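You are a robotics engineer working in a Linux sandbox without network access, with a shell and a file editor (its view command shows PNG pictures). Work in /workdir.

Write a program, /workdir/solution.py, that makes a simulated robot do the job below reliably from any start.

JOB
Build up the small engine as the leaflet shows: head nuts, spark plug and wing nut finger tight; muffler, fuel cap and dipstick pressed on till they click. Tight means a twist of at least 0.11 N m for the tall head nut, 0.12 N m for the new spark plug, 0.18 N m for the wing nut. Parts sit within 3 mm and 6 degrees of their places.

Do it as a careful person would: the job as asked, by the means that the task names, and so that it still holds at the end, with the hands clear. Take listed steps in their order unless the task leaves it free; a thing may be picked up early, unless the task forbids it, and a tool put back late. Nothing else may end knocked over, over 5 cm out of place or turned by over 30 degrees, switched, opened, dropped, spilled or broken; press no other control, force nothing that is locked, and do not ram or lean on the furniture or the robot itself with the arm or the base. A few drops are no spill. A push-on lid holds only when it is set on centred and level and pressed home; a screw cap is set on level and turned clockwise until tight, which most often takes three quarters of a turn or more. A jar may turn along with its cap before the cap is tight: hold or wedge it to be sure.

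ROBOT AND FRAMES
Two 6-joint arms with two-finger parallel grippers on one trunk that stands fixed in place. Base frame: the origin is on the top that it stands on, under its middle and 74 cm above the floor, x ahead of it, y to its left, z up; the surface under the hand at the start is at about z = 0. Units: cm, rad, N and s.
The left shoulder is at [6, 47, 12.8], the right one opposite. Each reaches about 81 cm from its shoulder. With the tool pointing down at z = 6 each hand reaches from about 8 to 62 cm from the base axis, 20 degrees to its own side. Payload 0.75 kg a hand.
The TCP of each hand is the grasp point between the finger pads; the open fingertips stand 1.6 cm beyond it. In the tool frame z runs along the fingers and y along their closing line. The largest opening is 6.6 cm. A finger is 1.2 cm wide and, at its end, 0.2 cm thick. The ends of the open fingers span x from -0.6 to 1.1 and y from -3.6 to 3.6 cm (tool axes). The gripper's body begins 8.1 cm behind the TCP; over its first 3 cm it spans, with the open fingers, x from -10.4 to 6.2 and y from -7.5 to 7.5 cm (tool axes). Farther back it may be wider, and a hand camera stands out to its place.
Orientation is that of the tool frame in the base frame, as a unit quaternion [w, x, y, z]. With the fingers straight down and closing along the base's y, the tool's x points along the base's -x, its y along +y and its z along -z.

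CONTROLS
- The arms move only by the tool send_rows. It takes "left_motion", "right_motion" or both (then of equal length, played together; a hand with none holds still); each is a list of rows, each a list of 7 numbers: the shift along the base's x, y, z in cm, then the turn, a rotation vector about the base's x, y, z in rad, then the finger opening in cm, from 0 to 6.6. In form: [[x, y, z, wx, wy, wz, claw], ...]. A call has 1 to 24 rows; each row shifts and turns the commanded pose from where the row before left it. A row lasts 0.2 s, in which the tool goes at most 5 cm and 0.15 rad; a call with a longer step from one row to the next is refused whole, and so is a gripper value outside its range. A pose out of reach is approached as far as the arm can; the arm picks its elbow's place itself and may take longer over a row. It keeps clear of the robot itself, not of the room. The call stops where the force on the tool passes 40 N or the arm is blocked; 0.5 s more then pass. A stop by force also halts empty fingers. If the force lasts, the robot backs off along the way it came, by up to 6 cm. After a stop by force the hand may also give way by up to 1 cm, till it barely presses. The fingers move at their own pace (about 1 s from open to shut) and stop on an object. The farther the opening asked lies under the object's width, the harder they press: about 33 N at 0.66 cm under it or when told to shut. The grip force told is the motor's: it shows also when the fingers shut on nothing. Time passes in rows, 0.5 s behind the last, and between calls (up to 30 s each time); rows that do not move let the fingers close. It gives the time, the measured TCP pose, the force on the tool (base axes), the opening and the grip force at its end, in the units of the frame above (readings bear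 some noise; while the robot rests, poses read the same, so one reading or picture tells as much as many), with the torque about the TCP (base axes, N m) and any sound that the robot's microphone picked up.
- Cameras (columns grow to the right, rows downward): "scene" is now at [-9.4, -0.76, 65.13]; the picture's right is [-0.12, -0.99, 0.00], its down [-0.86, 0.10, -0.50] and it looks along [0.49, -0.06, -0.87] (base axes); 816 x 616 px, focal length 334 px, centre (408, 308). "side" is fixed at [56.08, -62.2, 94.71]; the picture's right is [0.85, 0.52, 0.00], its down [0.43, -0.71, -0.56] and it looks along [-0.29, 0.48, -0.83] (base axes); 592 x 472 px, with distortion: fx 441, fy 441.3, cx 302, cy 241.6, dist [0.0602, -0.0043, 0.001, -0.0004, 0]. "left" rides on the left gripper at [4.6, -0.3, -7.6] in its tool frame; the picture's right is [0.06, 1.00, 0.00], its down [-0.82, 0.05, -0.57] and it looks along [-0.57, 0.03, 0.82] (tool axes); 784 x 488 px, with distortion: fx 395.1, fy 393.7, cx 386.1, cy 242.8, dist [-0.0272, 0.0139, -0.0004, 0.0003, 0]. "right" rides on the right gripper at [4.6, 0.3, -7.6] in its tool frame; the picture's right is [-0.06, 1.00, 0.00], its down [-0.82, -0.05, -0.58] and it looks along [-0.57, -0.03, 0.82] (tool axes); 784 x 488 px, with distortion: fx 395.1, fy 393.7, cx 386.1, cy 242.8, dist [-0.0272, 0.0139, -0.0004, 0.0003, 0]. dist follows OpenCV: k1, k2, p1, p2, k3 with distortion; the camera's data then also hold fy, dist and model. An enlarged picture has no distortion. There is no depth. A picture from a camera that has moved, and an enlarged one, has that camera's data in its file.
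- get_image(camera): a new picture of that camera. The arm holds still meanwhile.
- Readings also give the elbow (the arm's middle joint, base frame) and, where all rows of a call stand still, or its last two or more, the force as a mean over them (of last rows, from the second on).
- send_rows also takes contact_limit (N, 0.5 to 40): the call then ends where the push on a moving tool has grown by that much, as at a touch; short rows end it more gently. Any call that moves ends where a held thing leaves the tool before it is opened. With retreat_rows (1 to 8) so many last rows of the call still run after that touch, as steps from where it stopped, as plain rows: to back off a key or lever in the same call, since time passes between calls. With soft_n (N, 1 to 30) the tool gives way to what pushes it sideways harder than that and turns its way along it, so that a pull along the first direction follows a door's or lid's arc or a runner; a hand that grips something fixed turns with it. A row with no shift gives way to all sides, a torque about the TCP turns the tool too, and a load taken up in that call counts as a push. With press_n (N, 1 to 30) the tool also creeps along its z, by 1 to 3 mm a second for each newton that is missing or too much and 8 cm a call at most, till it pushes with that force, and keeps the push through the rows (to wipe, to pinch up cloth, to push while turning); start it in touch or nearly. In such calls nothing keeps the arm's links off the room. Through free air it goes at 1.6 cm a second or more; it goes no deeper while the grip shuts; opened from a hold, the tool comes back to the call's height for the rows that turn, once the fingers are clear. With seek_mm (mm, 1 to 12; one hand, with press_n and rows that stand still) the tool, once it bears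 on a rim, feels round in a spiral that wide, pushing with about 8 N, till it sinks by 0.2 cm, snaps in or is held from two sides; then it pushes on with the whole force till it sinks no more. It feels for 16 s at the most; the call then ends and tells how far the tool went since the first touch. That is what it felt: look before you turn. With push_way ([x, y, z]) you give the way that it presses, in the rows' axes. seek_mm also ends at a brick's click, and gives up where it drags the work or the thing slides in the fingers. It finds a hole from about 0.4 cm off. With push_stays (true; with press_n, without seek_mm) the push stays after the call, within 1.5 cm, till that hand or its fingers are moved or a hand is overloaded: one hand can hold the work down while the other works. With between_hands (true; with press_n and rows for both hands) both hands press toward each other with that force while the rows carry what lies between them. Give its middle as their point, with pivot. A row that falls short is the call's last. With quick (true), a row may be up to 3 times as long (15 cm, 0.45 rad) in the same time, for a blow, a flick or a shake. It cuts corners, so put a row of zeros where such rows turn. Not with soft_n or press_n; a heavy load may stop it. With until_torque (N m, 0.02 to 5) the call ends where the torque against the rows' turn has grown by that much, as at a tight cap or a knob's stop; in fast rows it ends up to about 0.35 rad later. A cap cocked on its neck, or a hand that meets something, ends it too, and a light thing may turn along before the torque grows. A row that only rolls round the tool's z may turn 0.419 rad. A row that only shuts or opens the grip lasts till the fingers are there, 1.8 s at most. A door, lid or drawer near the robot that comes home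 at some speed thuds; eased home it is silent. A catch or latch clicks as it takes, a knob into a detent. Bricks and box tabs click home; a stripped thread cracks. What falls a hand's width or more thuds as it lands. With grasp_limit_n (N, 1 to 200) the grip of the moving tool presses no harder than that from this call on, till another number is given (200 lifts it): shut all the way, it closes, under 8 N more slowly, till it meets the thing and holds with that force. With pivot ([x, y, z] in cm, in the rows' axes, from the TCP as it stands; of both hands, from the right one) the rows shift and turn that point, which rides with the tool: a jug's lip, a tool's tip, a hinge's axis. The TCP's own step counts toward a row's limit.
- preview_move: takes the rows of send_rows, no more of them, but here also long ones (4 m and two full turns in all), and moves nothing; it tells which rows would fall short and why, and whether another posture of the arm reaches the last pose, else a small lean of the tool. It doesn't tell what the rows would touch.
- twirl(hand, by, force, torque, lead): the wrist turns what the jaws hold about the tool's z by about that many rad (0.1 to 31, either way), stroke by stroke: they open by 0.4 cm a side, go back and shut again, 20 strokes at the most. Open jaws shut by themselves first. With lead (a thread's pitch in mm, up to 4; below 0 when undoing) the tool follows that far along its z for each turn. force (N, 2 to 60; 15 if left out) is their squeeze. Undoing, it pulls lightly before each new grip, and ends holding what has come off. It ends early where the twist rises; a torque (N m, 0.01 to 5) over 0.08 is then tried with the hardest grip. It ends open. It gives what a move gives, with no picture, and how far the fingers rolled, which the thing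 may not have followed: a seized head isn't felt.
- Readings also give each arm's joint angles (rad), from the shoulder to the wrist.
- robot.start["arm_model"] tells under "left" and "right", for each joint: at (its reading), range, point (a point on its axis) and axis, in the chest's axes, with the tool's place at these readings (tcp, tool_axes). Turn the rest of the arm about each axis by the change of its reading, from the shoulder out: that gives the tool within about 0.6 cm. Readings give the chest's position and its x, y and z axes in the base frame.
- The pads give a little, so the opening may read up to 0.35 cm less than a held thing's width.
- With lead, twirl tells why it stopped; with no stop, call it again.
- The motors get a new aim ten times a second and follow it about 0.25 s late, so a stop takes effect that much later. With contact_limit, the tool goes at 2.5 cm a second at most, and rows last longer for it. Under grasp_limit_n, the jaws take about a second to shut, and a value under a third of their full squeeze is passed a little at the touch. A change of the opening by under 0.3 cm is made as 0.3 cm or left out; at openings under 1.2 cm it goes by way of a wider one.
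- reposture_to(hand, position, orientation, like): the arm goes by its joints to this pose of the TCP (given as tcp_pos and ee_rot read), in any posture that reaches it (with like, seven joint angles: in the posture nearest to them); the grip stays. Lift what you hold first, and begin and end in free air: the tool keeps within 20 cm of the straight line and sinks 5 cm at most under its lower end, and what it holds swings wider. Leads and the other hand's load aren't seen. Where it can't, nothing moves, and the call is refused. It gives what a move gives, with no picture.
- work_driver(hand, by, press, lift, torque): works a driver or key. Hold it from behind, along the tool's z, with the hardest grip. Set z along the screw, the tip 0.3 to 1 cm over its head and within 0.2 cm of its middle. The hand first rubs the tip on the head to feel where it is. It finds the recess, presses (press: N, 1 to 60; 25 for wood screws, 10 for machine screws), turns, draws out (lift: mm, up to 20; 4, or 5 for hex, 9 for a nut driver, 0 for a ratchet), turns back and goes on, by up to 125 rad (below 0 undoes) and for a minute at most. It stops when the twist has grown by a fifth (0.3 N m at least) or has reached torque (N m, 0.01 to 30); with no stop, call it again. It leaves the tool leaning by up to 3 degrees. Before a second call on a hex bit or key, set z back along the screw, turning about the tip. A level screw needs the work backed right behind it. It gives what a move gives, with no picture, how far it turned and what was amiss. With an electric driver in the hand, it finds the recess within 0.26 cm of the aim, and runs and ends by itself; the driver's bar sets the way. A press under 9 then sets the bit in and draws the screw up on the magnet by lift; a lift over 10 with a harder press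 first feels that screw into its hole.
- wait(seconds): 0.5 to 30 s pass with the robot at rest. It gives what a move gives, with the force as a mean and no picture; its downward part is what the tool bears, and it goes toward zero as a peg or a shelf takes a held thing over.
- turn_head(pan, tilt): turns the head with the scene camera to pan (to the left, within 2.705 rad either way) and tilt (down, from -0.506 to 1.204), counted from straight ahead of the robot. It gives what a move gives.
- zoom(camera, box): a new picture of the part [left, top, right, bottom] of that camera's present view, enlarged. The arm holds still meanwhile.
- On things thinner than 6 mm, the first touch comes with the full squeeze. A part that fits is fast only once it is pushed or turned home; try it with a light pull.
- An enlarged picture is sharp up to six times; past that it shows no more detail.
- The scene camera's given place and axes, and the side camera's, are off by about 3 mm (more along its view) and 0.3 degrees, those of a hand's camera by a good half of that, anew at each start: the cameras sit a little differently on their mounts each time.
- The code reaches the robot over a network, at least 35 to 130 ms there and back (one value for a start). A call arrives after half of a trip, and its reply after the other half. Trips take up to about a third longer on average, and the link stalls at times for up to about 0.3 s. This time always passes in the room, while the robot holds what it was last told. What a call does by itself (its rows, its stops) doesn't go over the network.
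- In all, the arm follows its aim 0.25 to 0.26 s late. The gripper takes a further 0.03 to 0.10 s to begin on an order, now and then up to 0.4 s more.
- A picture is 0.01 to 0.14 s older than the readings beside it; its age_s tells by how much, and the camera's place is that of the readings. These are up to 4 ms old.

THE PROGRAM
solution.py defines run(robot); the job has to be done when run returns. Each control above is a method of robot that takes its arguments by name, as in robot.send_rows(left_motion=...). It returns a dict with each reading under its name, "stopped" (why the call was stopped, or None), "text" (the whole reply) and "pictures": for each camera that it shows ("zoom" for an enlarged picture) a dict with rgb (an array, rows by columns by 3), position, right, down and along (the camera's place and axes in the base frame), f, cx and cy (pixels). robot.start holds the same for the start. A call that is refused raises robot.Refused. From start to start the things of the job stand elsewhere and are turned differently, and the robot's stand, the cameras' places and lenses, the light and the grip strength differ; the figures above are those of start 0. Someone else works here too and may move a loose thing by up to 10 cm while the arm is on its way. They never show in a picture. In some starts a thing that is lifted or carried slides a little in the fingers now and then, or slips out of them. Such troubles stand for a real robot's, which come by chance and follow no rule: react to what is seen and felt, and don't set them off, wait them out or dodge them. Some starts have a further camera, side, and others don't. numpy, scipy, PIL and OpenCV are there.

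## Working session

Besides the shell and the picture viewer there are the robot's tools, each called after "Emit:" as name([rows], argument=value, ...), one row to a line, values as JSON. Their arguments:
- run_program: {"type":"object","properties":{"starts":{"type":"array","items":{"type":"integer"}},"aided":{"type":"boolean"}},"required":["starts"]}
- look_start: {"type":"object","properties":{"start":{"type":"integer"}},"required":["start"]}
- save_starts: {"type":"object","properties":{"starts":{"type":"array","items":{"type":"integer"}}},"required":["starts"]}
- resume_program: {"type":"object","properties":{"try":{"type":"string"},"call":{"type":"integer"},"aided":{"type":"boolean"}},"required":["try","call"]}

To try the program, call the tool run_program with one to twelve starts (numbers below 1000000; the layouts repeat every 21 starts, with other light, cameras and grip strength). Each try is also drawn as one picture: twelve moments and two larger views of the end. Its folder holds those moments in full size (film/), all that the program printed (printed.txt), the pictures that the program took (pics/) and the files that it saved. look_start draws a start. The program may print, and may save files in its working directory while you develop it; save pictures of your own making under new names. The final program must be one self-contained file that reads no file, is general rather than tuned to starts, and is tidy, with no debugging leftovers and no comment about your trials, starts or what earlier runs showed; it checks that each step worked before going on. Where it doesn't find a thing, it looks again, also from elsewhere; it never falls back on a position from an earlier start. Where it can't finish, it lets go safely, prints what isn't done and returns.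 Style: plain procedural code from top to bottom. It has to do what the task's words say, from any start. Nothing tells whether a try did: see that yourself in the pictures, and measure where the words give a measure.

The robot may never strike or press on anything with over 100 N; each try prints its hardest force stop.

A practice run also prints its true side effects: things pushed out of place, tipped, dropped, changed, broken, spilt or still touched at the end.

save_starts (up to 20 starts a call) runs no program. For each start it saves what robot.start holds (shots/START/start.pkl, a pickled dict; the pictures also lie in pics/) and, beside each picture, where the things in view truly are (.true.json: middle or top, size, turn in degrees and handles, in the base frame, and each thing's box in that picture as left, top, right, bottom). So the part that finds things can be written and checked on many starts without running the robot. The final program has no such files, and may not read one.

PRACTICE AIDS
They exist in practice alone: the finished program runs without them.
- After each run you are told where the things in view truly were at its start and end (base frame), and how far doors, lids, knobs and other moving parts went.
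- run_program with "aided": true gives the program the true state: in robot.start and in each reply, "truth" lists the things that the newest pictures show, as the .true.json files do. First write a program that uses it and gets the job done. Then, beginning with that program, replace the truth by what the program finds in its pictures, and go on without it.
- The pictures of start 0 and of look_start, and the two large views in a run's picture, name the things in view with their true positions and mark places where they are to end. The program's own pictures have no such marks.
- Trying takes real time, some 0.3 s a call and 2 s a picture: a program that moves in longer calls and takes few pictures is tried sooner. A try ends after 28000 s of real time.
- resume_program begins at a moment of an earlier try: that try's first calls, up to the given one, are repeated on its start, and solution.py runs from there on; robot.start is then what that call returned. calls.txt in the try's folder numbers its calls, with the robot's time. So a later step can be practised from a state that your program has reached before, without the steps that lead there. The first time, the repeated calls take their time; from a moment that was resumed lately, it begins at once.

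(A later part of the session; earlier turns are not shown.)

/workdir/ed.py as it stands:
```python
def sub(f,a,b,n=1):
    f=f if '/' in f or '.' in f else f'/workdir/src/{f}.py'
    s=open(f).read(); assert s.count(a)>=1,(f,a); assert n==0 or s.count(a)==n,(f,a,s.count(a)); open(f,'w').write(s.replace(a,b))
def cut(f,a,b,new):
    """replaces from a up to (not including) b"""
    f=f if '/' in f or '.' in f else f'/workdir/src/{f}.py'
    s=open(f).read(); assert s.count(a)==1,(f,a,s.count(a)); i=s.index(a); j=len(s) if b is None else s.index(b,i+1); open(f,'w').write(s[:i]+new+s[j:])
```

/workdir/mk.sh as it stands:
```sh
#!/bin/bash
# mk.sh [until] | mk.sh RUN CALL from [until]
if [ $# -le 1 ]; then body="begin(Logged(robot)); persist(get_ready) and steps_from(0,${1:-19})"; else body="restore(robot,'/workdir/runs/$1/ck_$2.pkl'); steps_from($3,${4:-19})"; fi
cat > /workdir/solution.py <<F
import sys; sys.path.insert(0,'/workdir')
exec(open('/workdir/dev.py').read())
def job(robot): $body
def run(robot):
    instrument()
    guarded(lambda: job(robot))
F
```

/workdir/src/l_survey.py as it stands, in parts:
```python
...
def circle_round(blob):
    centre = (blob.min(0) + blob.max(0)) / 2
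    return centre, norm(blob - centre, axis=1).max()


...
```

```bash
cd /workdir && cat src/l_survey.py src/m_job.py; cat harness.py dev.py lg
```

```text
# ---------------------------------------------------------------- finding the things on the table

CELL = 0.2


def steep_pixels(view):
    image = level_image(view, 0)
    return np.uint8(norm(np.dstack([cv2.Sobel(image, -1, 1, 0), cv2.Sobel(image, -1, 0, 1)]), axis=-1) > 0.6)


def table_corners(view):
    """The near right and the far left corner of the top in reach; its sides show as long straight edges."""
    x, y = np.mgrid[-1:75:0.5, -70:70:0.5]
    grid = np.dstack([x, y, 0 * x])
    seen = unhidden(hide_behind([view])[0], grid.reshape(-1, 3), 0.5).reshape(x.shape)
    steep = seen * sample(cv2.dilate(steep_pixels(view), np.ones((3, 3))), project(view, grid))
    xs, ys = (values[steep.sum(axis) > 0.7 * seen.sum(axis).clip(40)] for values, axis in ((x[:, 0], 1), (y[0], 0)))
    return np.array([[-1, ys[ys < -40].max(initial=-70) + 0.5], [xs[xs > 55].min(initial=75) - 0.5, ys[ys > 40].min(initial=70) - 0.5]])


def on_table(view, pixels):
    lens = [[view.focal[0], 0, view.centre[0]], [0, view.focal[1], view.centre[1]], [0, 0, 1]]
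    rays = cv2.undistortPoints(pixels[:, None].astype(float), np.array(lens), view.dist)[:, 0]
    rays = np.c_[rays, np.ones(len(rays))] @ view.frame[:3, :3].T
    return view.frame[:3, 3] + rays * (view.frame[2, 3] / np.maximum(-rays[:, 2:], 1e-3))


def blobs_in(view):
    """Clusters of sharp edges that no known thing accounts for, each as points on the table."""
    low, high = world.table
    points = on_table(view, np.vstack([np.argwhere(steep_pixels(view))[:, ::-1], (0, 0)]))[:, :2]
    cells = np.unique(((points[((points > low) & (points < high)).all(1)] - low) / CELL).astype(int), axis=0)
    points = np.c_[low + (cells + 0.5) * CELL, np.zeros(len(cells))]
    seen = unhidden(hide_behind([view])[0], points, 0.5)
    marks = np.zeros(((high - low) / CELL + 1).astype(int), np.uint8)
    marks[tuple(cells[seen].T)] = 1
    labels = cv2.connectedComponents(cv2.dilate(marks, np.ones((4, 4))))[1][tuple(cells.T)] * seen
    blobs = [points[labels == label] for label in np.unique(labels[seen])]
    return sorted((blob for blob in blobs if len(blob) > 7), key=lambda blob: -len(blob))


def circle_round(blob):
    centre = (blob.min(0) + blob.max(0)) / 2
    return centre, norm(blob - centre, axis=1).max()


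def resting_poses(name, view, point):
    """The ways in which a thing could rest so that its middle is seen at a point of the table."""
    shape, eye, poses = shape_of(name), view.frame[:3, 3], []
    for lean, spin in KINDS[name].poses if name in KINDS else [UPRIGHT]:
        period = 2 * np.pi if lean % 180 else 2 * np.pi / folds_of(name) if folds_of(name) else 0.01
        for yaw in period * spread(period * shape.size, 0.45, 1, 48):
            frame = shifted(resting_pose(name, np.zeros(2), yaw, lean, spin), UP * STAND_TOP * (name == 'gasket'))
            poses.append(shifted(frame, (point + (eye - point) * middle_of(name, frame)[2] / eye[2]) * [1, 1, 0]))
    return poses


def tint_match(name, frame, view):
    """How well a thing's colour against the table's is that of its kind, from 0 to 1; a glint may make it brighter."""
    shape, colours = shape_of(name), []
    inside = np.argwhere(shape.grid < 0) * shape.step + shape.low
    around = middle_of(name, frame) * [1, 1, 0] + np.c_[polygon(shape.size + 2.5, 60), np.zeros(60)]
    for points in (place(frame, inside[::1 + len(inside) // 300]), around):
        points = points[unhidden(view, points) | (np.arange(len(points)) == 0)]
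        colours.append(np.median(sample(level_image(view, 1), project(view, points) / 2), 0))
    (red, green, blue), (bright, ruddy) = colours[0] - colours[1], TINTS[name]
    brighter, redder = (red + green + blue) / 3 - bright, red - (green + blue) / 2 - ruddy
    glint = max(brighter, 0)
    return np.exp(-0.5 * (brighter / (0.45 + glint)) ** 2 - 0.5 * (redder / (0.15 + 0.25 * ruddy + 0.25 * glint)) ** 2)


def missing():
    names = [name for name, _ in things()]
    return [name for name in TINTS if names.count(name) < (len(KINDS[name].seats) if name in KINDS else 1)]


def look_in_rack(camera):
    """Finds the parts that stand in the rack's holes."""
    names, rack = sorted(set(missing()) & set(RACK_FEET)), world.furniture.get('rack')
    if not names or rack is None:
        return
    view = look(camera, rack[:3, 3] + UP * 5, 12)
    del world.furniture['rack']
    result = search(shape_of('rack'), [rack], hide_behind([view]), resting_freedom('rack', rack, 2, 0.04), 4)
    world.furniture['rack'] = rack = result.frame if result.score > 0.5 and result.count > 150 else rack
    for name in names:
        hide_behind([view])
        starts = [rack @ pose((0, hole, RACK_FEET[name])) for hole in RACK_HOLES]
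        result = max((search(shape_of(name), twins(name, start), [view], resting_freedom(name, start, 0.3), 0.5) for start in starts),
                     key=lambda found: found.score * (found.count > 40))
        if result.score > 0.4 and result.count > 40:
            world.parts.append(new_part(name, result.frame))


def identify(blob, view):
    """Fits the missing things to a blob and notes the one that matches, if any."""
    (point, radius), eye, best = circle_round(blob), view.frame[:3, 3], (0.38, None, None)
    for name in missing():
        shape = shape_of(name)
        if 0.3 < shape.size / radius < 2.2 and sum(name == wrong and norm((spot - point)[:2]) < 3 for wrong, spot in world.ruled_out) < 2:
            starts, reach = resting_poses(name, view, point), max(abs(radius - shape.size), 1.0) + max(0.25 * shape.size, 0.3)
            result = search(shape, starts, [view], resting_freedom(name, starts[-1], reach, 0.04), reach, 3, 500)
            if result.score > 0.42 and result.count > 0.6 * len(own_edges(shape, result.frame, eye, 500)):
                covered = hidden_by_shape(bulk_of(name), result.frame, blob, eye, 0.3).mean()
                best = max(best, (result.score * covered ** 0.5 * tint_match(name, result.frame, view), name, result.frame), key=lambda option: option[0])
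    _, name, frame = best
    if name == 'rack':
        world.furniture['rack'] = frame
        look_in_rack(view.camera)
    elif name:
        world.parts.append(new_part(name, frame))
        note_stand(world.parts[-1])
    return name is not None


def find_with(camera):
    """Looks for what is missing; gives the view and the middles of the blobs that stay unexplained."""
    whole, unexplained = look(camera), []
    if 'rack' in world.furniture and in_picture(whole, project(whole, world.furniture['rack'][:3, 3])):
        look_in_rack(camera)
    for rough in blobs_in(whole):
        point, radius = circle_round(rough)
        if missing() and unhidden(hide_behind([whole])[0], rough, 0.5).sum() > 7:
            view, found = look(camera, point, max(radius + 3, 7)), True
            while found:
                found = False
                for blob in blobs_in(view):
                    centre = circle_round(blob)[0]
                    if not found and norm(blob - point, axis=1).min() < radius + 0.5 and all(norm(centre - spot) > 0.7 for spot in unexplained):
                        found = identify(blob, view)
                        unexplained += [centre] * (not found and len(blob) > 30)
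    return hide_behind([whole])[0], unexplained


def well_shown(view, spots, farthest):
    pixels = project(view, spots)
    shown = (np.abs(pixels / view.size - 0.5) < 0.43).all(1) & (norm(spots - view.frame[:3, 3], axis=1) < farthest)
    shown[shown] = unhidden(view, spots[shown] + UP * 0.8, 1.2)
    return shown


def best_lookout(spots, weights):
    """The hand and the posture that show most of some spots on the table."""
    best, order = (0, None, None), np.searchsorted(np.cumsum(weights), spread(12, 1) * weights.sum())
    for hand, target, swing, lean in product(HANDS, spots[np.unique(order)], (-0.7, 0, 0.7), (-0.3, 0.15, 0.6)):
        joints = backward(hand, viewing_pose(hand, target, 20, swing, lean, 0))
        if posture_cost(joints) < 1 and path_room(hand, joints[None])[0] > 2:
            view = lens_view(hand, forward(hand, joints) @ world.arms[hand].mount)
            gain = weights @ well_shown(hide_behind([hide_behind_robot(view, hand, {hand: joints})])[0], spots, 45)
            if gain > best[0] and clears_base(hand, joints[None], 6.6):
                best = gain, hand, joints
    return best[1:]


def find_leaflet():
    """The leaflet stands in the arms' way, and its pictures aren't to be taken for parts."""
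    view, results = hide_behind([look('scene')])[0], []
    for y in range(-45, 46, 15):
        starts = [pose((50, y, 0), about_z(yaw * DEG)) for yaw in range(-20, 21, 5)]
        results.append(search(shape_of('leaflet'), starts, [view], freedom((55, y, 10), [6, 6, 0.1], [0.002, 0.002, 0.1]), 10, 3, 600))
    best = max(results, key=lambda result: result.score * (result.count > 100))
    if best.score > 0.42:
        world.furniture['leaflet'] = best.frame
    world.table = table_corners(view)


def survey():
    """Finds all loose things anew: with the head camera, then with the hands' where that one can't see."""
    world.parts = [part for part in world.parts if part.seated]
    for hand in HANDS:
        park(hand)
    if 'gasket' in missing():
        world.furniture.pop('stand', None)
    (x0, y0), (x1, y1) = world.table
    spots = np.mgrid[x0:x1:1.5, y0:y1:1.5, :1].reshape(3, -1).T
    spots = spots[room_around(spots[:, None] + UP * 0.3, 0.0, things()) > 0.7]
    view, unexplained = find_with('scene')
    weights = np.where(well_shown(view, spots, 130), 0.02, 1.0)
    for spot in unexplained:
        weights[norm(spots - spot, axis=1) < 2] = 4
    for _ in range(10):
        hand, joints = best_lookout(spots, weights) if missing() else (None, None)
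        if hand is None:
            break
        park(other(hand))
        world.arms[hand].opening = 6.6
        travel(hand, joints)
        weights[well_shown(find_with(hand)[0], spots, 45)] *= 0.1


# ---------------------------------------------------------------- the job

def look_at_seat(part):
    """Brings a hand's camera to a part's seat; gives the hand."""
    point, options = middle_of(part.name, world.engine @ part.seat), []
    for hand, swing, lean in product(HANDS, (-0.5, 0, 0.5), (0.15, 0.4)):
        joints = backward(hand, viewing_pose(hand, point, 8, swing, lean, 0))
        options.append((posture_cost(joints) + 0.01 * norm(point - SHOULDER[hand]) + 10 * (path_room(hand, joints[None])[0] < 1), hand, joints))
    _, hand, joints = min(options, key=lambda option: option[0])
    park(other(hand), watching=True)
    world.arms[hand].opening = 6.6
    travel(hand, joints)
    return hand


def height_on_seat(part, hand):
    """How high a part stands over its place, as the hand sees it from where it is or from a better place."""
    height = sight_seated(part, hand)
    if height is None:
        height = sight_seated(part, look_at_seat(part))
    if height is None:
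        lose(part, 'is not on its place')
    return height


def part_for(name, seat):
    """The part that is on this seat already, else the handiest loose one; one that is nowhere may have fallen into place."""
    for searched in (False, True):
        parts = [part for part in world.parts if part.name == name and (part.seat is seat or not part.seated)]
        for part in parts:
            part.seat = seat
        if len(parts) > 1:
            return min(parts, key=lambda part: -1 if part.seated else plan_move(part, goals_on_engine(name, seat)).cost)
        if parts:
            return parts[0]
        if not searched:
            survey()
    part = new_part(name, world.engine @ seat)
    part.seat, part.seated = seat, True
    world.parts.append(part)
    height_on_seat(part, look_at_seat(part))
    return part


def fit_on(name, seat):
    """Sets a part on its seat, fastens it and checks that it is down."""
    kind, part = KINDS[name], part_for(name, seat)
    height = height_on_seat(part, look_at_seat(part) if part.seated else bring(part))
    if height > kind.stop + 0.35 and not kind.top:
        height = height_on_seat(part, bring(part))
    if kind.thread:
        height = height_on_seat(part, screw_down(part))
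    if kind.top and (not world.clicked if kind.stop else height > 0.2):
        height = height_on_seat(part, press_home(part))
    if kind.top and kind.stop and not world.clicked:
        raise Trouble(f'the {name} has not clicked')
    if height > 0.25 + 0.3 * world.clicked:
        raise Trouble(f'the {name} stands too high')
    world.tried, world.clicked = [], False


def set_aside(part):
    """Sets a held part on a free spot of the table."""
    table = goals_on_table(part, goals_on_engine(part.name, part.seat))
    table.costs, opening = table.costs.clip(max=10), width_now(part.hand) + 1
    puts = put_options(table, part.hand, inverse(part.in_hand), opening)
    costs = with_room(part.hand, puts, [opening], things([part]))
    if np.isfinite(costs).any():
        put_down(part, puts.tools[costs.argmin()], table.frames[puts.index[costs.argmin()]])
    else:
        put_down(part, world.tried[-1], part.frame)


def clear_hands():
    """Empties the hands safely and takes them out of the way."""
    for hand in HANDS:
        part = held_by(hand)
        if part and width_now(hand) > 0.2:
            set_aside(part)
        elif part:
            world.parts = [kept for kept in world.parts if kept is not part]
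        if world.arms[hand].opening < width_now(hand) - 0.2:
            set_fingers(hand, width_now(hand) + 0.8)
        park(hand)


def persist(action, *arguments):
    """Does a step, starting over with clear hands after any trouble; tells whether it got done."""
    for attempt in range(8):
        try:
            if attempt:
                clear_hands()
            action(*arguments)
            return True
        except (Trouble, world.robot.Refused) as trouble:
            print(f'trouble: {trouble}')
    return False


def get_ready():
    find_engine()
    find_leaflet()
    for hand in HANDS:
        calibrate_arm(hand)
    survey()


def run(robot):
    begin(robot)
    steps = [(name, seat) for name, kind in KINDS.items() for seat in kind.seats]
    if persist(get_ready):
        while steps and persist(fit_on, *steps[0]):
            steps.pop(0)
    persist(clear_hands)
    print('not done: ' + ', '.join(name for name, _ in steps) if steps else 'the engine is built')
"""Development harness: logs calls, saves overlays and checkpoints. exec'd into dev's globals."""
import os, traceback
class Logged:
    def __init__(s,robot,n=0):
        s.r=robot; s.start=robot.start; s.Refused=robot.Refused; s.n=n; s.truth={}; s.log=[]; s.eat(robot.start); s.verbose=False
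    def eat(s,r):
        T=r.get('truth') or []
        if isinstance(T,dict): T=T.get('things',[])
        s.last_truth=T
        for t in T: s.truth[(t['name'],tuple(t['centre']))]=t
    def __getattr__(s,name):
        def call(**k):
            r=getattr(s.r,name)(**k); s.n+=1; s.eat(r)
            s.log.append((s.n,name,k,{a:b for a,b in r.items() if a not in('pictures','truth')}))
            odd=[f'{a}={str(b)[:110]}' for a,b in r.items() if (a=='stopped' and b) or 'reach' in a or 'sound' in a or 'hear' in a]
            if odd: say('   !',name,*odd)
            if s.verbose in k: h=[a[:-7] for a in k if 'motion' in a][0]; say('   .',{a:b for a,b in k.items() if 'motion' not in a},r[h+'_tcp_pos'],r[h+'_ft_force'],brief(r))
            return r
        return call
KNOWN=('stopped','text','pictures','truth','time_s','chest position','chest axes','head pan, tilt')
def brief(r):
    return ' '.join(f'{a}={b}' for a,b in r.items() if a not in KNOWN and not a.startswith(('left_','right_')) and 'joints allow' not in a)
def say(*a):
    with open('log.txt','a') as f: print(f"[{getattr(world,'robot',None) and world.robot.n}|{world.reading['time_s']:.0f}s]" if hasattr(world,'reading') else '',*a,file=f)
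def state(h):
    r=world.reading; return f"w={r[h+'_gripper_width']} g={r[h+'_grasp_force']} F={r[h+'_ft_force']} M={r[h+'_wrist_torque']}"
def checkpoint(tag):
    d={k:v for k,v in vars(world).items() if k!='robot'}
    for v in d['lenses'].values(): v.levels={}; v.things=[]
    pickle.dump(d,open(f'ck_{world.robot.n}.pkl','wb')); say('== checkpoint',tag)
def restore(robot,path):
    world.clicked=False; vars(world).update(pickle.load(open(path,'rb'))); world.robot=Logged(robot,int(path.split('ck_')[-1][:-4]))
def snap(tag,view,items,point,half,px=420):
    os.makedirs('ov',exist_ok=True); snap.k+=1
    cv2.imwrite(f'ov/{world.robot.n:04d}_{snap.k%100:02d}_{tag.replace(" ","_")}.jpg',draw(view,items,crop=(point,half,px),gain=1.25,label=f'{world.robot.n} {tag}'),[1,88])
snap.k=0
def keep(tag,**k):
    """Stores a view with its context for work offline."""
    os.makedirs('views',exist_ok=True)
    vs=[SimpleNamespace(**{**vars(v),'levels':{},'things':[],'rgb':cv2.imencode('.jpg',v.rgb,[1,97])[1]}) for v in k.pop('views')]
    pickle.dump(dict(k,views=vs,things=things(),tag=tag),open(f'views/{world.robot.n:04d}_{tag.replace(" ","_")}.pkl','wb'))
def unkeep(f):
    d=pickle.load(open(f,'rb'))
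    for v in d['views']: v.rgb=cv2.imdecode(v.rgb,1)
    return d
def wrap(name):
    def deco(f):
        inner=globals()[name]; globals()[name]=lambda *a,**k: f(inner,*a,**k)
    return deco
LAST=SimpleNamespace(result=None,all=[])
def instrument():
    @wrap('fit')
    def _(f,*a,**k): LAST.result=f(*a,**k); LAST.all=LAST.all[-200:]+[LAST.result]; return LAST.result
    @wrap('search')
    def _(f,*a,**k): LAST.result=f(*a,**k); return LAST.result
    @wrap('sight_engine')
    def _(f,view,reach=0.25):
        E=world.engine; F=view.frame; r=f(view,reach); R=LAST.result
        say(f'  engine {view.camera} score {R.score:.2f} n {R.count} off',place(inverse(E)@R.frame,UP*DECK)-UP*DECK,(difference(E,R.frame)[3:]/DEG).round(1),'' if r is None else f'left {place(inverse(world.engine)@r,UP*DECK)-UP*DECK}')
        if r is None or reach>.5: snap('engine',view,[(shape_of('engine'),view.frame@inverse(F)@R.frame)],place(world.engine,UP*DECK),12,520)
        return r
    @wrap('sight_part')
    def _(f,part,P,views,*a,**k):
        LAST.all=[]; ok=f(part,P,views,*a,**k); R=([r for r in LAST.all if r.frame is part.frame] or [LAST.result])[0]; m=middle_of(part.name,R.frame)
        say(f'  part {part.name} {ok} score {R.score:.2f} n {R.count} off',m-middle_of(part.name,P),(difference(P,unspun(part.name,R.frame,P) if KINDS[part.name].folds!=2 else R.frame)[3:]/DEG).round(1))
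        snap(f'see {part.name} {R.score:.2f}',views[0],[(shape_of(part.name),R.frame)],m,shape_of(part.name).size+.6); keep('see '+part.name,views=views,name=part.name,frame=R.frame,start=P); return ok
    @wrap('sight_seated')
    def _(f,part,*a,**k):
        P=part.frame; h=f(part,*a,**k); R=LAST.result; m=middle_of(part.name,R.frame)
        say(f'  seated {part.name} {h if h is None else round(h,2)} score {R.score:.2f} n {R.count} at',place(inverse(world.engine@part.seat),R.frame[:3,3]),'tilt',round(tilt(R.frame)/DEG,1))
        for v in LAST.views: snap(f'set {part.name} {R.score:.2f}',v,[(shape_of(part.name),R.frame)],m,shape_of(part.name).size+1.2)
        keep('set '+part.name,views=LAST.views,name=part.name,frame=R.frame,start=P,seat=LAST.seat); return h
    @wrap('views_round')
    def _(f,*a,**k): LAST.views,LAST.seat=f(*a,**k); return LAST.views,LAST.seat
    @wrap('fit_engine')
    def _(f,view,reach):
        r=f(view,reach); R=LAST.result
        if reach==0.7:
            say(f'  engine side {view.camera} score {R.score:.2f} n {R.count} off',place(inverse(world.engine)@R.frame,UP*DECK)-UP*DECK,(difference(world.engine,R.frame)[3:]/DEG).round(1))
            if r is None: snap('engine',view,[(shape_of('engine'),R.frame)],place(world.engine,UP*DECK),12,520)
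        return r
    @wrap('sight_held')
    def _(f,part,views,*a,**k):
        P=part.in_hand; LAST.all=[]; T=tool_now(part.hand)
        try: f(part,views,*a,**k)
        finally:
            R=min(LAST.all,key=lambda r:norm(r.frame-T@part.in_hand)); Q=inverse(T)@R.frame; m=middle_of(part.name,R.frame)
            say(f'  held {part.name} score {R.score:.2f} ({LAST.all[0].score:.2f}/{LAST.result.score:.2f}) n {R.count} off',middle_of(part.name,Q)-middle_of(part.name,P),(difference(P,unspun(part.name,Q,P))[3:]/DEG).round(1),f'w={width_now(part.hand)}')
            for v in views: snap(f'held {part.name} {R.score:.2f}',v,[(shape_of(part.name),R.frame)],m,shape_of(part.name).size+.8)
            keep('held '+part.name,views=views,name=part.name,frame=R.frame,tool=T,start=T@P)
    @wrap('roll')
    def _(f,hand,angle,opening,*a,**k):
        q=joints_now(hand)[5]; ok=f(hand,angle,opening,*a,**k)
        if opening<2 and (angle>.4 or twist_now(hand)>.19): say(f'  roll {joints_now(hand)[5]-q:.2f}/{angle:.2f} twist {twist_now(hand):.2f} w={width_now(hand)}',place(inverse(world.engine),place(tool_now(hand),UP)),round(180-tilt(tool_now(hand))/DEG,1))
        return ok
    @wrap('plan_move')
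    def _(f,part,*a,**k):
        b=f(part,*a,**k)
        if any(part is p for p in world.parts): say(f'  plan {part.name} at',part.frame[:3,3].round(1),f'{b.cost:.2f}',*((b.hand,'lean',round(np.arccos(-b.grasp.tool[2,2])/DEG),b.grasp.at,backward(b.hand,b.pick).round(1),backward(b.hand,b.put).round(1)) if b.cost<1e9 else ()))
        return b
    @wrap('settle')
    def _(f,hand,target,tolerance=0.05,point=(0,0,0)):
        n=world.robot.n; f(hand,target,tolerance,point); now=tool_now(hand)
        say(f'  settle {world.robot.n-n} calls',place(now,point)-place(target,point),round(norm(difference(target,now)[3:])/DEG,2))
    @wrap('height_over')
    def _(f,part,seat):
        r=f(part,seat); say('  over seat',place(inverse(seat),(tool_now(part.hand)@part.in_hand)[:3,3]),state(part.hand)); return r
    @wrap('set_fingers')
    def _(f,hand,*a,**k): f(hand,*a,**k); say('  fingers',a,state(hand))
    @wrap('identify')
    def _(f,blob,view):
        n=len(things()); r=f(blob,view); c,rad=circle_round(blob)
        if view.camera!='scene' and (r or len(blob)>30):
            new=things()[-1] if r else None
            say('  blob',view.camera,c[:2].round(),len(blob),new and new[0]); snap('blob',view,[(shape_of(new[0]),new[1])] if r else [],c,rad+2,240)
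        return r
    @wrap('find_with')
    def _(f,camera):
        r=f(camera); say(' found with',camera,'missing',missing())
        if camera!='scene': keep('survey',views=[r[0]])
        return r
    @wrap('survey')
    def _(f):
        f(); say('survey:',*[f'{p.name}{middle_of(p.name,p.frame)[:2].round().astype(int)}' for p in world.parts if not p.seated]); checkpoint('survey')
    @wrap('fit_on')
    def _(f,name,seat):
        say('STEP',name)
        try: f(name,seat)
        except Exception as e: say('TROUBLE',e,[f'{q.name}:{q.lineno}' for q in traceback.extract_tb(e.__traceback__) if q.name!='_'][1:]); raise
        p=[p for p in world.parts if p.seat is seat and p.seated][0]; truth_of(p); world.count=getattr(world,'count',0)+1; checkpoint('done '+name)
    @wrap('clear_hands')
    def _(f):
        try: f()
        except Exception as e: say('TROUBLE clear',e,[f'{q.name}:{q.lineno}' for q in traceback.extract_tb(e.__traceback__) if q.name!='_'][1:]); raise
    @wrap('press_home')
    def _(f,part):
        world.robot.verbose='press_n'
        try: return f(part)
        finally: world.robot.verbose=False
def steps_from(n,until=19):
    steps=[(name,seat) for name,kind in KINDS.items() for seat in kind.seats]
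    for p in world.parts:
        if p.seat is not None: p.seat=[q for m,q in steps if m==p.name and np.allclose(q[:2,3],p.seat[:2,3])][0]
    for k in range(n,until):
        world.count=k
        if not persist(fit_on,*steps[k]): print('gave up at',steps[k][0]); break
    persist(clear_hands)
def start_number(): return int(os.getcwd().split('start')[-1].split('_')[0])
def guarded(f):
    t=time.time()
    try: f()
    except Exception as e: say(traceback.format_exc()); print(repr(e))
    say('real',round(time.time()-t),'cpu',round(time.process_time())); pickle.dump(world.robot.log,open('log.pkl','wb'))

def sheet(files,out='/workdir/v/a.png',cols=5,px=300):
    montage([cv2.resize(i,(px,px*i.shape[0]//i.shape[1]),interpolation=cv2.INTER_AREA) for i in map(cv2.imread,files)],cols,out)
def check(part,hand):
    m=middle_of(part.name,part.frame)
    for cam in (hand,'scene'):
        v=look(cam) if cam==hand else look('scene',m,6); hide_behind([v],[part]); snap('set '+part.name,v,[(shape_of(part.name),part.frame)],m,shape_of(part.name).size+1.5)
        keep('set '+part.name,views=[v],name=part.name,frame=part.frame)
    truth_of(part,m)
def truth_of(part,m=None):
    m=middle_of(part.name,part.frame) if m is None else m
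    say('  truth',[(np.round(t['centre']-m,2),t['centre'][2],t['yaw'],t['tilt']) for t in world.robot.last_truth if NAMES.get(t['name'])==part.name and norm(m-t['centre'])<6])
def pull(name,k=0):
    seat=KINDS[name].seats[k]; say('STEP pull',name)
    try:
        if name in missing(): survey()
        ps=[p for p in world.parts if p.name==name and not p.seated]
        if not ps: raise Trouble('none')
        part=min(ps,key=lambda p:norm((middle_of(name,p.frame)-world.engine[:3,3])[:2])); part.seat=seat
        height_on_seat(part,bring(part)); world.tried=[]; checkpoint('pulled')
    except Exception as e: say('TROUBLE',e,[f'{q.name}:{q.lineno}' for q in traceback.extract_tb(e.__traceback__) if q.name!='_'][1:]); raise
def some(todo):
    steps=[(name,seat) for name,kind in KINDS.items() for seat in kind.seats]
    for t in todo[start_number()%21]:
        if not (persist(fit_on,*steps[t]) if isinstance(t,int) else persist(pull,*t)): print('gave up at',t); break
    persist(clear_hands)
import glob, pickle, json, time, sys
def load_src(g, upto='z'):
    for f in sorted(glob.glob('/workdir/src/*.py')):
        if f.split('/')[-1][0]<=upto: exec(compile(open(f).read(),f,'exec'),g)
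load_src(globals())
np.set_printoptions(precision=2,suppress=True,linewidth=170)
from montage import montage
from cam import loadcam, loadrun
def draw(view,items,scale=1,crop=None,gain=1.0,label=None):
    """items: (shape,frame[,colour]); crop: (point, half size cm)"""
    im=cv2.convertScaleAbs(view.rgb[:,:,::-1],alpha=gain); o=np.zeros(2)
    if crop is not None:
        c=project(view,np.array(crop[0],float)); r=crop[1]*pixels_per_cm(view,np.array(crop[0],float)); scale=crop[2]/(2*r); o=c-r
        im=cv2.warpAffine(im,np.c_[np.eye(2)*scale,-o*scale],(crop[2],crop[2]),flags=cv2.INTER_CUBIC)
    else: im=cv2.warpAffine(im,np.c_[np.eye(2)*scale,[0,0]],tuple((view.size*scale).astype(int)),flags=cv2.INTER_CUBIC)
    for it in items:
        e=visible_edges(it[0],it[1],view)
        for u in (project(view,place(it[1],e[:,:3]))-o)*scale: cv2.circle(im,(int(u[0]*16),int(u[1]*16)),14,it[2] if len(it)>2 else (0,255,0),-1,cv2.LINE_AA,4)
    if label: cv2.putText(im,label,(4,18),0,0.55,(255,255,0),2)
    return im
exec(open('/workdir/devtruth.py').read())
exec(open('/workdir/harness.py').read())
#!/bin/bash
# lg RUN [from] [to]: compact log
awk -F'[][|]' -v a=${2:-37} -v b=${3:-99999} '/^\[/{on=($2>=a&&$2<=b)} on' /workdir/runs/$1/log.txt | grep -v "${SKIP:-engine \|settle \|^    \|^  File}" | sed 's/  */ /g; s/\[ /[/g; s/ \]/]/g; s/array//g; s/score //; s/True //' | cut -c1-${W:-150}
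```

```bash
cd /workdir && python3 - <<'E'
from ed import *
sub('l_survey',"best = circle_round(blob), view.frame[:3, 3], (0.38, None, None)","best = circle_round(blob), view.frame[:3, 3], (0.35, None, None)")
E
grep -n "0.35, None" src/l_survey.py; cp -r src src_034; ./mk.sh; cat solution.py
```

```text
99:    (point, radius), eye, best = circle_round(blob), view.frame[:3, 3], (0.35, None, None)
import sys; sys.path.insert(0,'/workdir')
exec(open('/workdir/dev.py').read())
def job(robot): begin(Logged(robot)); persist(get_ready) and steps_from(0,19)
def run(robot):
    instrument()
    guarded(lambda: job(robot))
```

Emit:
run_program(starts=[1,2,4,5,8,9], aided=true)

```text
start 1: the program ran to its end; ended at 659 s after 480 calls; force stops 0; side effects: none; picture: runs/034_start1/film.png
truly, at the start (base frame, cm): intake valve middle [19.2, -38.2, 0.7], turned -129.0 degrees; exhaust valve middle [28.4, -54.8, 0.7], turned 166.0 degrees; dowel sleeve middle [9.7, 29.3, 0.7], turned -74.0 degrees; dowel sleeve middle [42.9, 16.7, 0.7], turned -139.0 degrees; copper head gasket middle [43.7, 28.9, 1.3], turned -90.0 degrees; cylinder head middle [31.1, 23.4, 1.5], turned -99.0 degrees; air cleaner pan middle [23.5, -20.5, 0.7], turned 24.0 degrees; pleated element middle [16.7, -6.8, 1.8], turned 128.0 degrees; air cleaner lid middle [35.3, -34.8, 0.6], turned 149.0 degrees; tank strainer middle [49.3, 16.9, 1.6], turned 59.0 degrees; tall head nut middle [47.9, -6.5, 0.9], turned 156.0 degrees; tall head nut middle [26.8, -30.6, 0.9], turned -171.0 degrees; tall head nut middle [15.7, -25.9, 0.9], turned 135.0 degrees; new spark plug middle [46.0, -33.7, 6.4], turned -87.0 degrees; wing nut middle [36.4, -27.0, 0.8], turned 129.0 degrees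; muffler middle [54.9, 25.7, 2.1], turned -158.0 degrees
truly, at the end (base frame, cm): intake valve middle [30.4, -5.1, 12.5], turned -33.0 degrees; exhaust valve middle [33.6, -5.1, 12.5], turned 88.0 degrees; dowel sleeve middle [35.6, -6.5, 16.0], turned 32.0 degrees; dowel sleeve middle [29.0, 1.5, 16.0], turned -110.0 degrees; copper head gasket middle [32.0, -2.3, 16.8], turned -90.0 degrees; cylinder head middle [31.1, 23.4, 1.5], turned -99.0 degrees; air cleaner pan middle [23.5, -20.5, 0.7], turned 24.0 degrees; pleated element middle [16.7, -6.8, 1.8], turned 128.0 degrees; air cleaner lid middle [35.3, -34.8, 0.6], turned 149.0 degrees; tank strainer middle [49.3, 16.9, 1.6], turned 59.0 degrees; tall head nut middle [47.9, -6.5, 0.9], turned 156.0 degrees; tall head nut middle [26.8, -30.6, 0.9], turned -171.0 degrees; tall head nut middle [15.7, -25.9, 0.9], turned 135.0 degrees; new spark plug middle [46.0, -33.7, 6.4], turned -87.0 degrees; wing nut middle [36.4, -27.0, 0.8], turned 129.0 degrees; muffler middle [54.9, 25.7, 2.1], turned -158.0 degrees
trouble: there is no way to take the gasket
trouble: there is no way to take the gasket
trouble: there is no way to take the gasket
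trouble: there is no way to take the gasket
trouble: there is no way to take the gasket
trouble: there is no way to take the gasket
trouble: there is no way to take the gasket
trouble: there is no way to take the gasket
gave up at gasket

start 2: the program ran to its end; ended at 1932 s after 1464 calls; force stops 0; side effects: none; picture: runs/034_start2/film.png
truly, at the start (base frame, cm): intake valve middle [13.8, -14.3, 0.7], turned -143.0 degrees; exhaust valve middle [5.5, -32.0, 0.7], turned 61.0 degrees; dowel sleeve middle [22.7, 49.7, 0.7], turned 29.0 degrees; copper head gasket middle [42.1, 23.5, 1.3], turned -91.0 degrees; cylinder head middle [52.9, 3.6, 1.5], turned 77.0 degrees; air cleaner pan middle [13.3, 6.9, 0.7], turned 58.0 degrees; pleated element middle [30.4, -30.1, 1.8], turned 77.0 degrees; air cleaner lid middle [31.9, -48.7, 0.6], turned 132.0 degrees; tank strainer middle [23.4, 21.3, 1.6], turned -158.0 degrees; tall head nut middle [31.8, -17.8, 0.9], turned -49.0 degrees; tall head nut middle [43.0, -43.2, 0.9], turned -35.0 degrees; tall head nut middle [24.3, -31.9, 0.9], turned 65.0 degrees; tall head nut middle [23.7, -15.0, 0.9], turned -91.0 degrees; new spark plug middle [45.3, -21.7, 6.4], turned -89.0 degrees; wing nut middle [39.9, -36.8, 0.8], turned 173.0 degrees; muffler middle [46.3, 40.7, 2.1], turned -106.0 degrees
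truly, at the end (base frame, cm): intake valve middle [30.4, -0.1, 12.5], turned -63.0 degrees; exhaust valve middle [33.6, -0.1, 12.5], turned 97.0 degrees; dowel sleeve middle [29.0, 6.5, 16.0], turned -103.0 degrees; copper head gasket middle [32.0, 2.5, 16.1], turned -90.0 degrees; cylinder head middle [31.9, 2.4, 17.7], turned -90.0 degrees; air cleaner pan middle [29.0, -8.1, 15.7], turned -33.0 degrees; pleated element middle [29.0, -8.1, 17.1], turned 105.0 degrees; air cleaner lid middle [29.0, -8.0, 18.6], turned 162.0 degrees; tank strainer middle [33.1, 13.6, 14.3], turned 152.0 degrees; tall head nut middle [29.0, 6.5, 19.6], turned 171.0 degrees; tall head nut middle [35.6, -1.5, 19.6], turned -52.0 degrees; tall head nut middle [35.0, 6.5, 19.6], turned -147.0 degrees; tall head nut middle [28.4, -1.5, 19.6], turned 9.0 degrees; new spark plug middle [31.9, 1.2, 21.6], turned -119.0 degrees; wing nut middle [29.0, -8.0, 20.2], turned -114.0 degrees; muffler middle [38.6, -6.3, 16.6], turned 111.0 degrees
trouble: the head nut is not where it was
trouble: the spark plug stands too high
trouble: the pan stands too high
trouble: the lid stands too high

start 4: the program ran to its end; ended at 299 s after 201 calls; force stops 2, the hardest at 44 N; side effects: none; picture: runs/034_start4/film.png
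truly, at the start (base frame, cm): intake valve middle [20.2, 2.6, 0.7], turned -116.0 degrees; exhaust valve middle [30.1, -23.7, 0.7], turned -9.0 degrees; dowel sleeve middle [52.4, 10.3, 0.7], turned 146.0 degrees; dowel sleeve middle [49.1, 18.8, 0.7], turned -106.0 degrees; copper head gasket middle [36.3, 32.3, 1.3], turned -71.0 degrees; cylinder head middle [44.8, 51.6, 1.5], turned -86.0 degrees; air cleaner pan middle [35.1, -40.4, 0.7], turned -125.0 degrees; pleated element middle [20.8, -26.3, 1.8], turned 33.0 degrees; air cleaner lid middle [19.5, -16.0, 0.6], turned 137.0 degrees; tank strainer middle [14.9, 34.8, 1.6], turned 54.0 degrees; tall head nut middle [46.6, 6.6, 0.9], turned 46.0 degrees; tall head nut middle [10.8, -17.1, 0.9], turned 73.0 degrees; tall head nut middle [13.7, -4.7, 0.9], turned -88.0 degrees; tall head nut middle [47.3, -2.0, 0.9], turned -111.0 degrees; new spark plug middle [46.2, -24.1, 6.4], turned -80.0 degrees; wing nut middle [28.2, -16.0, 0.8], turned -71.0 degrees
truly, at the end (base frame, cm): intake valve middle [30.4, 4.9, 12.5], turned -24.0 degrees; exhaust valve middle [33.6, 4.9, 12.5], turned 95.0 degrees; dowel sleeve middle [29.0, 11.5, 16.0], turned 116.0 degrees; dowel sleeve middle [49.1, 18.8, 0.7], turned -106.0 degrees; copper head gasket middle [36.3, 32.3, 1.3], turned -71.0 degrees; cylinder head middle [44.8, 51.6, 1.5], turned -86.0 degrees; air cleaner pan middle [35.1, -40.4, 0.7], turned -125.0 degrees; pleated element middle [20.8, -26.3, 1.8], turned 33.0 degrees; air cleaner lid middle [19.5, -16.0, 0.6], turned 137.0 degrees; tank strainer middle [14.9, 34.8, 1.6], turned 54.0 degrees; tall head nut middle [46.6, 6.6, 0.9], turned 46.0 degrees; tall head nut middle [10.8, -17.1, 0.9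], turned 73.0 degrees; tall head nut middle [13.7, -4.7, 0.9], turned -88.0 degrees; tall head nut middle [47.3, -2.0, 0.9], turned -111.0 degrees; new spark plug middle [46.2, -24.1, 6.4], turned -80.0 degrees; wing nut middle [28.2, -16.0, 0.8], turned -71.0 degrees
trouble: the arm was held up
trouble: there is no way to take the dowel sleeve
trouble: there is no way to take the dowel sleeve
trouble: there is no way to take the dowel sleeve
trouble: there is no way to take the dowel sleeve
trouble: there is no way to take the dowel sleeve
trouble: there is no way to take the dowel sleeve
trouble: there is no way to take the dowel sleeve
trouble: there is no way to take the dowel sleeve
gave up at dowel sleeve

start 5: the program ran to its end; ended at 1893 s after 1428 calls; force stops 0; side effects: none; picture: runs/034_start5/film.png
truly, at the start (base frame, cm): intake valve middle [38.3, -22.6, 0.7], turned 71.0 degrees; exhaust valve middle [28.6, -25.1, 0.7], turned -12.0 degrees; dowel sleeve middle [21.2, 8.0, 0.7], turned -59.0 degrees; dowel sleeve middle [20.4, 3.5, 0.7], turned 114.0 degrees; copper head gasket middle [40.5, 24.9, 1.3], turned -108.0 degrees; cylinder head middle [20.4, 33.0, 1.5], turned 34.0 degrees; air cleaner pan middle [49.2, -0.9, 0.7], turned 19.0 degrees; pleated element middle [18.6, -24.3, 1.8], turned 2.0 degrees; air cleaner lid middle [23.7, -55.1, 0.6], turned -141.0 degrees; tank strainer middle [63.0, 9.2, 1.6], turned -166.0 degrees; tall head nut middle [12.8, -10.4, 0.9], turned 30.0 degrees; tall head nut middle [18.1, -10.7, 0.9], turned -163.0 degrees; tall head nut middle [42.3, -54.6, 0.9], turned -87.0 degrees; tall head nut middle [17.2, -36.5, 0.9], turned 89.0 degrees; new spark plug middle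 [38.3, -38.3, 6.4], turned -120.0 degrees; wing nut middle [34.4, -52.8, 0.8], turned -40.0 degrees
truly, at the end (base frame, cm): intake valve middle [30.4, -10.1, 12.5], turned -91.0 degrees; exhaust valve middle [33.6, -10.1, 12.5], turned 81.0 degrees; dowel sleeve middle [35.6, -11.5, 16.0], turned -15.0 degrees; dowel sleeve middle [29.0, -3.5, 16.0], turned 66.0 degrees; copper head gasket middle [32.0, -7.5, 16.1], turned -90.0 degrees; cylinder head middle [32.1, -7.5, 17.7], turned -90.0 degrees; air cleaner pan middle [29.0, -18.0, 15.7], turned 4.0 degrees; pleated element middle [29.0, -18.1, 17.1], turned -32.0 degrees; air cleaner lid middle [29.0, -18.0, 18.6], turned -36.0 degrees; tank strainer middle [33.2, 3.7, 14.3], turned 171.0 degrees; tall head nut middle [28.4, -11.5, 19.6], turned 171.0 degrees; tall head nut middle [35.0, -3.5, 19.6], turned -42.0 degrees; tall head nut middle [29.0, -3.5, 19.6], turned -88.0 degrees; tall head nut middle [35.6, -11.5, 19.6], turned -24.0 degrees; new spark plug middle [32.1, -8.7, 21.6], turned -108.0 degrees; wing nut middle [29.0, -18.0, 20.2], turned 142.0 degrees
trouble: the dowel sleeve is not where it was
trouble: the dowel sleeve does not go in
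trouble: the fingers do not get down to the gasket
trouble: the fingers do not get down to the gasket

start 8: the program ran to its end; ended at 2090 s after 1737 calls; force stops 0; side effects: none; picture: runs/034_start8/film.png
truly, at the start (base frame, cm): intake valve middle [13.3, -19.7, 0.7], turned -132.0 degrees; exhaust valve middle [48.7, -5.1, 0.7], turned -95.0 degrees; dowel sleeve middle [25.2, 19.5, 0.7], turned -171.0 degrees; dowel sleeve middle [30.5, 9.6, 0.7], turned 62.0 degrees; copper head gasket middle [43.0, 21.4, 1.3], turned -88.0 degrees; cylinder head middle [29.2, 31.3, 1.5], turned 23.0 degrees; air cleaner pan middle [11.8, -5.1, 0.7], turned 26.0 degrees; pleated element middle [19.4, -56.7, 1.8], turned -34.0 degrees; air cleaner lid middle [31.8, -31.0, 0.6], turned -178.0 degrees; tank strainer middle [59.5, 28.9, 1.6], turned 151.0 degrees; tall head nut middle [45.2, 3.0, 0.9], turned 4.0 degrees; tall head nut middle [37.8, -26.1, 0.9], turned 75.0 degrees; tall head nut middle [38.6, -37.4, 0.9], turned -157.0 degrees; tall head nut middle [11.8, -33.2, 0.9], turned 72.0 degrees; new spark plug middle [45.5, -42.1, 6.4], turned -97.0 degrees; wing nut middle [35.7, -20.4, 0.7], turned 98.0 degrees
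truly, at the end (base frame, cm): intake valve middle [30.4, -10.1, 12.5], turned -91.0 degrees; dowel sleeve middle [29.0, -3.5, 16.0], turned 129.0 degrees; dowel sleeve middle [35.6, -11.5, 16.0], turned 75.0 degrees; copper head gasket middle [32.0, -7.5, 16.1], turned -90.0 degrees; cylinder head middle [32.0, -7.6, 17.6], turned -90.0 degrees; air cleaner pan middle [28.9, -18.1, 15.7], turned -34.0 degrees; pleated element middle [28.9, -18.0, 17.1], turned 11.0 degrees; air cleaner lid middle [29.0, -18.0, 18.6], turned 107.0 degrees; tank strainer middle [59.5, 28.9, 1.6], turned 151.0 degrees; tall head nut middle [35.0, -3.5, 19.6], turned 61.0 degrees; tall head nut middle [28.4, -11.5, 19.6], turned 102.0 degrees; tall head nut middle [35.6, -11.5, 19.6], turned -38.0 degrees; tall head nut middle [29.0, -3.5, 19.6], turned 124.0 degrees; new spark plug middle [32.0, -8.8, 21.6], turned -103.0 degrees; wing nut middle [29.0, -18.0, 20.2], turned -74.0 degrees; muffler middle [47.4, 38.8, 2.1], turned -162.0 degrees
trouble: the exhaust valve is not where it was
trouble: the fingers do not get down to the gasket
trouble: the fingers do not get down to the gasket
trouble: the fingers do not get down to the wing nut
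trouble: the wing nut is not on its place
trouble: the wing nut is not on its place
trouble: the wing nut is not on its place
trouble: the wing nut is not on its place
trouble: the wing nut is not on its place
trouble: the wing nut is not on its place
trouble: the wing nut is not on its place
gave up at wing nut

start 9: the program ran to its end; ended at 1821 s after 1330 calls; force stops 0; side effects: none; picture: runs/034_start9/film.png
truly, at the start (base frame, cm): intake valve middle [20.5, 2.5, 0.7], turned 168.0 degrees; exhaust valve middle [43.6, -38.4, 0.7], turned -153.0 degrees; dowel sleeve middle [26.1, 43.2, 0.7], turned 97.0 degrees; dowel sleeve middle [29.9, 51.4, 0.7], turned 131.0 degrees; copper head gasket middle [53.1, 19.4, 1.3], turned -66.0 degrees; cylinder head middle [11.5, 15.9, 1.5], turned -108.0 degrees; air cleaner pan middle [30.1, -15.4, 0.7], turned -118.0 degrees; pleated element middle [6.5, -17.7, 1.8], turned -23.0 degrees; air cleaner lid middle [31.8, -32.3, 0.6], turned 116.0 degrees; tank strainer middle [31.0, 24.3, 1.6], turned -111.0 degrees; tall head nut middle [22.2, -0.3, 0.9], turned -103.0 degrees; tall head nut middle [34.2, -22.9, 0.9], turned 84.0 degrees; tall head nut middle [8.6, -10.2, 0.9], turned -71.0 degrees; tall head nut middle [13.6, -28.4, 0.9], turned 3.0 degrees; new spark plug middle [44.0, -23.3, 6.4], turned -80.0 degrees; wing nut middle [21.4, -31.5, 0.8], turned -148.0 degrees
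truly, at the end (base frame, cm): intake valve middle [30.4, -0.1, 12.5], turned 33.0 degrees; exhaust valve middle [33.6, -0.1, 12.5], turned 88.0 degrees; copper head gasket middle [32.0, 2.5, 16.1], turned -91.0 degrees; cylinder head middle [32.0, 2.4, 17.6], turned -90.0 degrees; air cleaner pan middle [29.0, -7.9, 15.7], turned 17.0 degrees; pleated element middle [28.9, -8.0, 17.1], turned -53.0 degrees; air cleaner lid middle [29.0, -8.1, 18.6], turned 71.0 degrees; tank strainer middle [33.2, 13.7, 14.3], turned 124.0 degrees; tall head nut middle [28.4, -1.5, 19.6], turned 120.0 degrees; tall head nut middle [35.6, -1.5, 19.6], turned -52.0 degrees; tall head nut middle [35.0, 6.5, 19.6], turned 29.0 degrees; tall head nut middle [29.0, 6.5, 19.6], turned 175.0 degrees; new spark plug middle [32.0, 1.2, 21.6], turned 0.0 degrees; wing nut middle [29.0, -8.0, 20.2], turned 143.0 degrees; muffler middle [38.6, -6.3, 16.6], turned 123.0 degrees; fuel cap middle [33.2, 13.7, 15.5], turned 123.0 degrees
trouble: the fingers do not get down to the head nut
```

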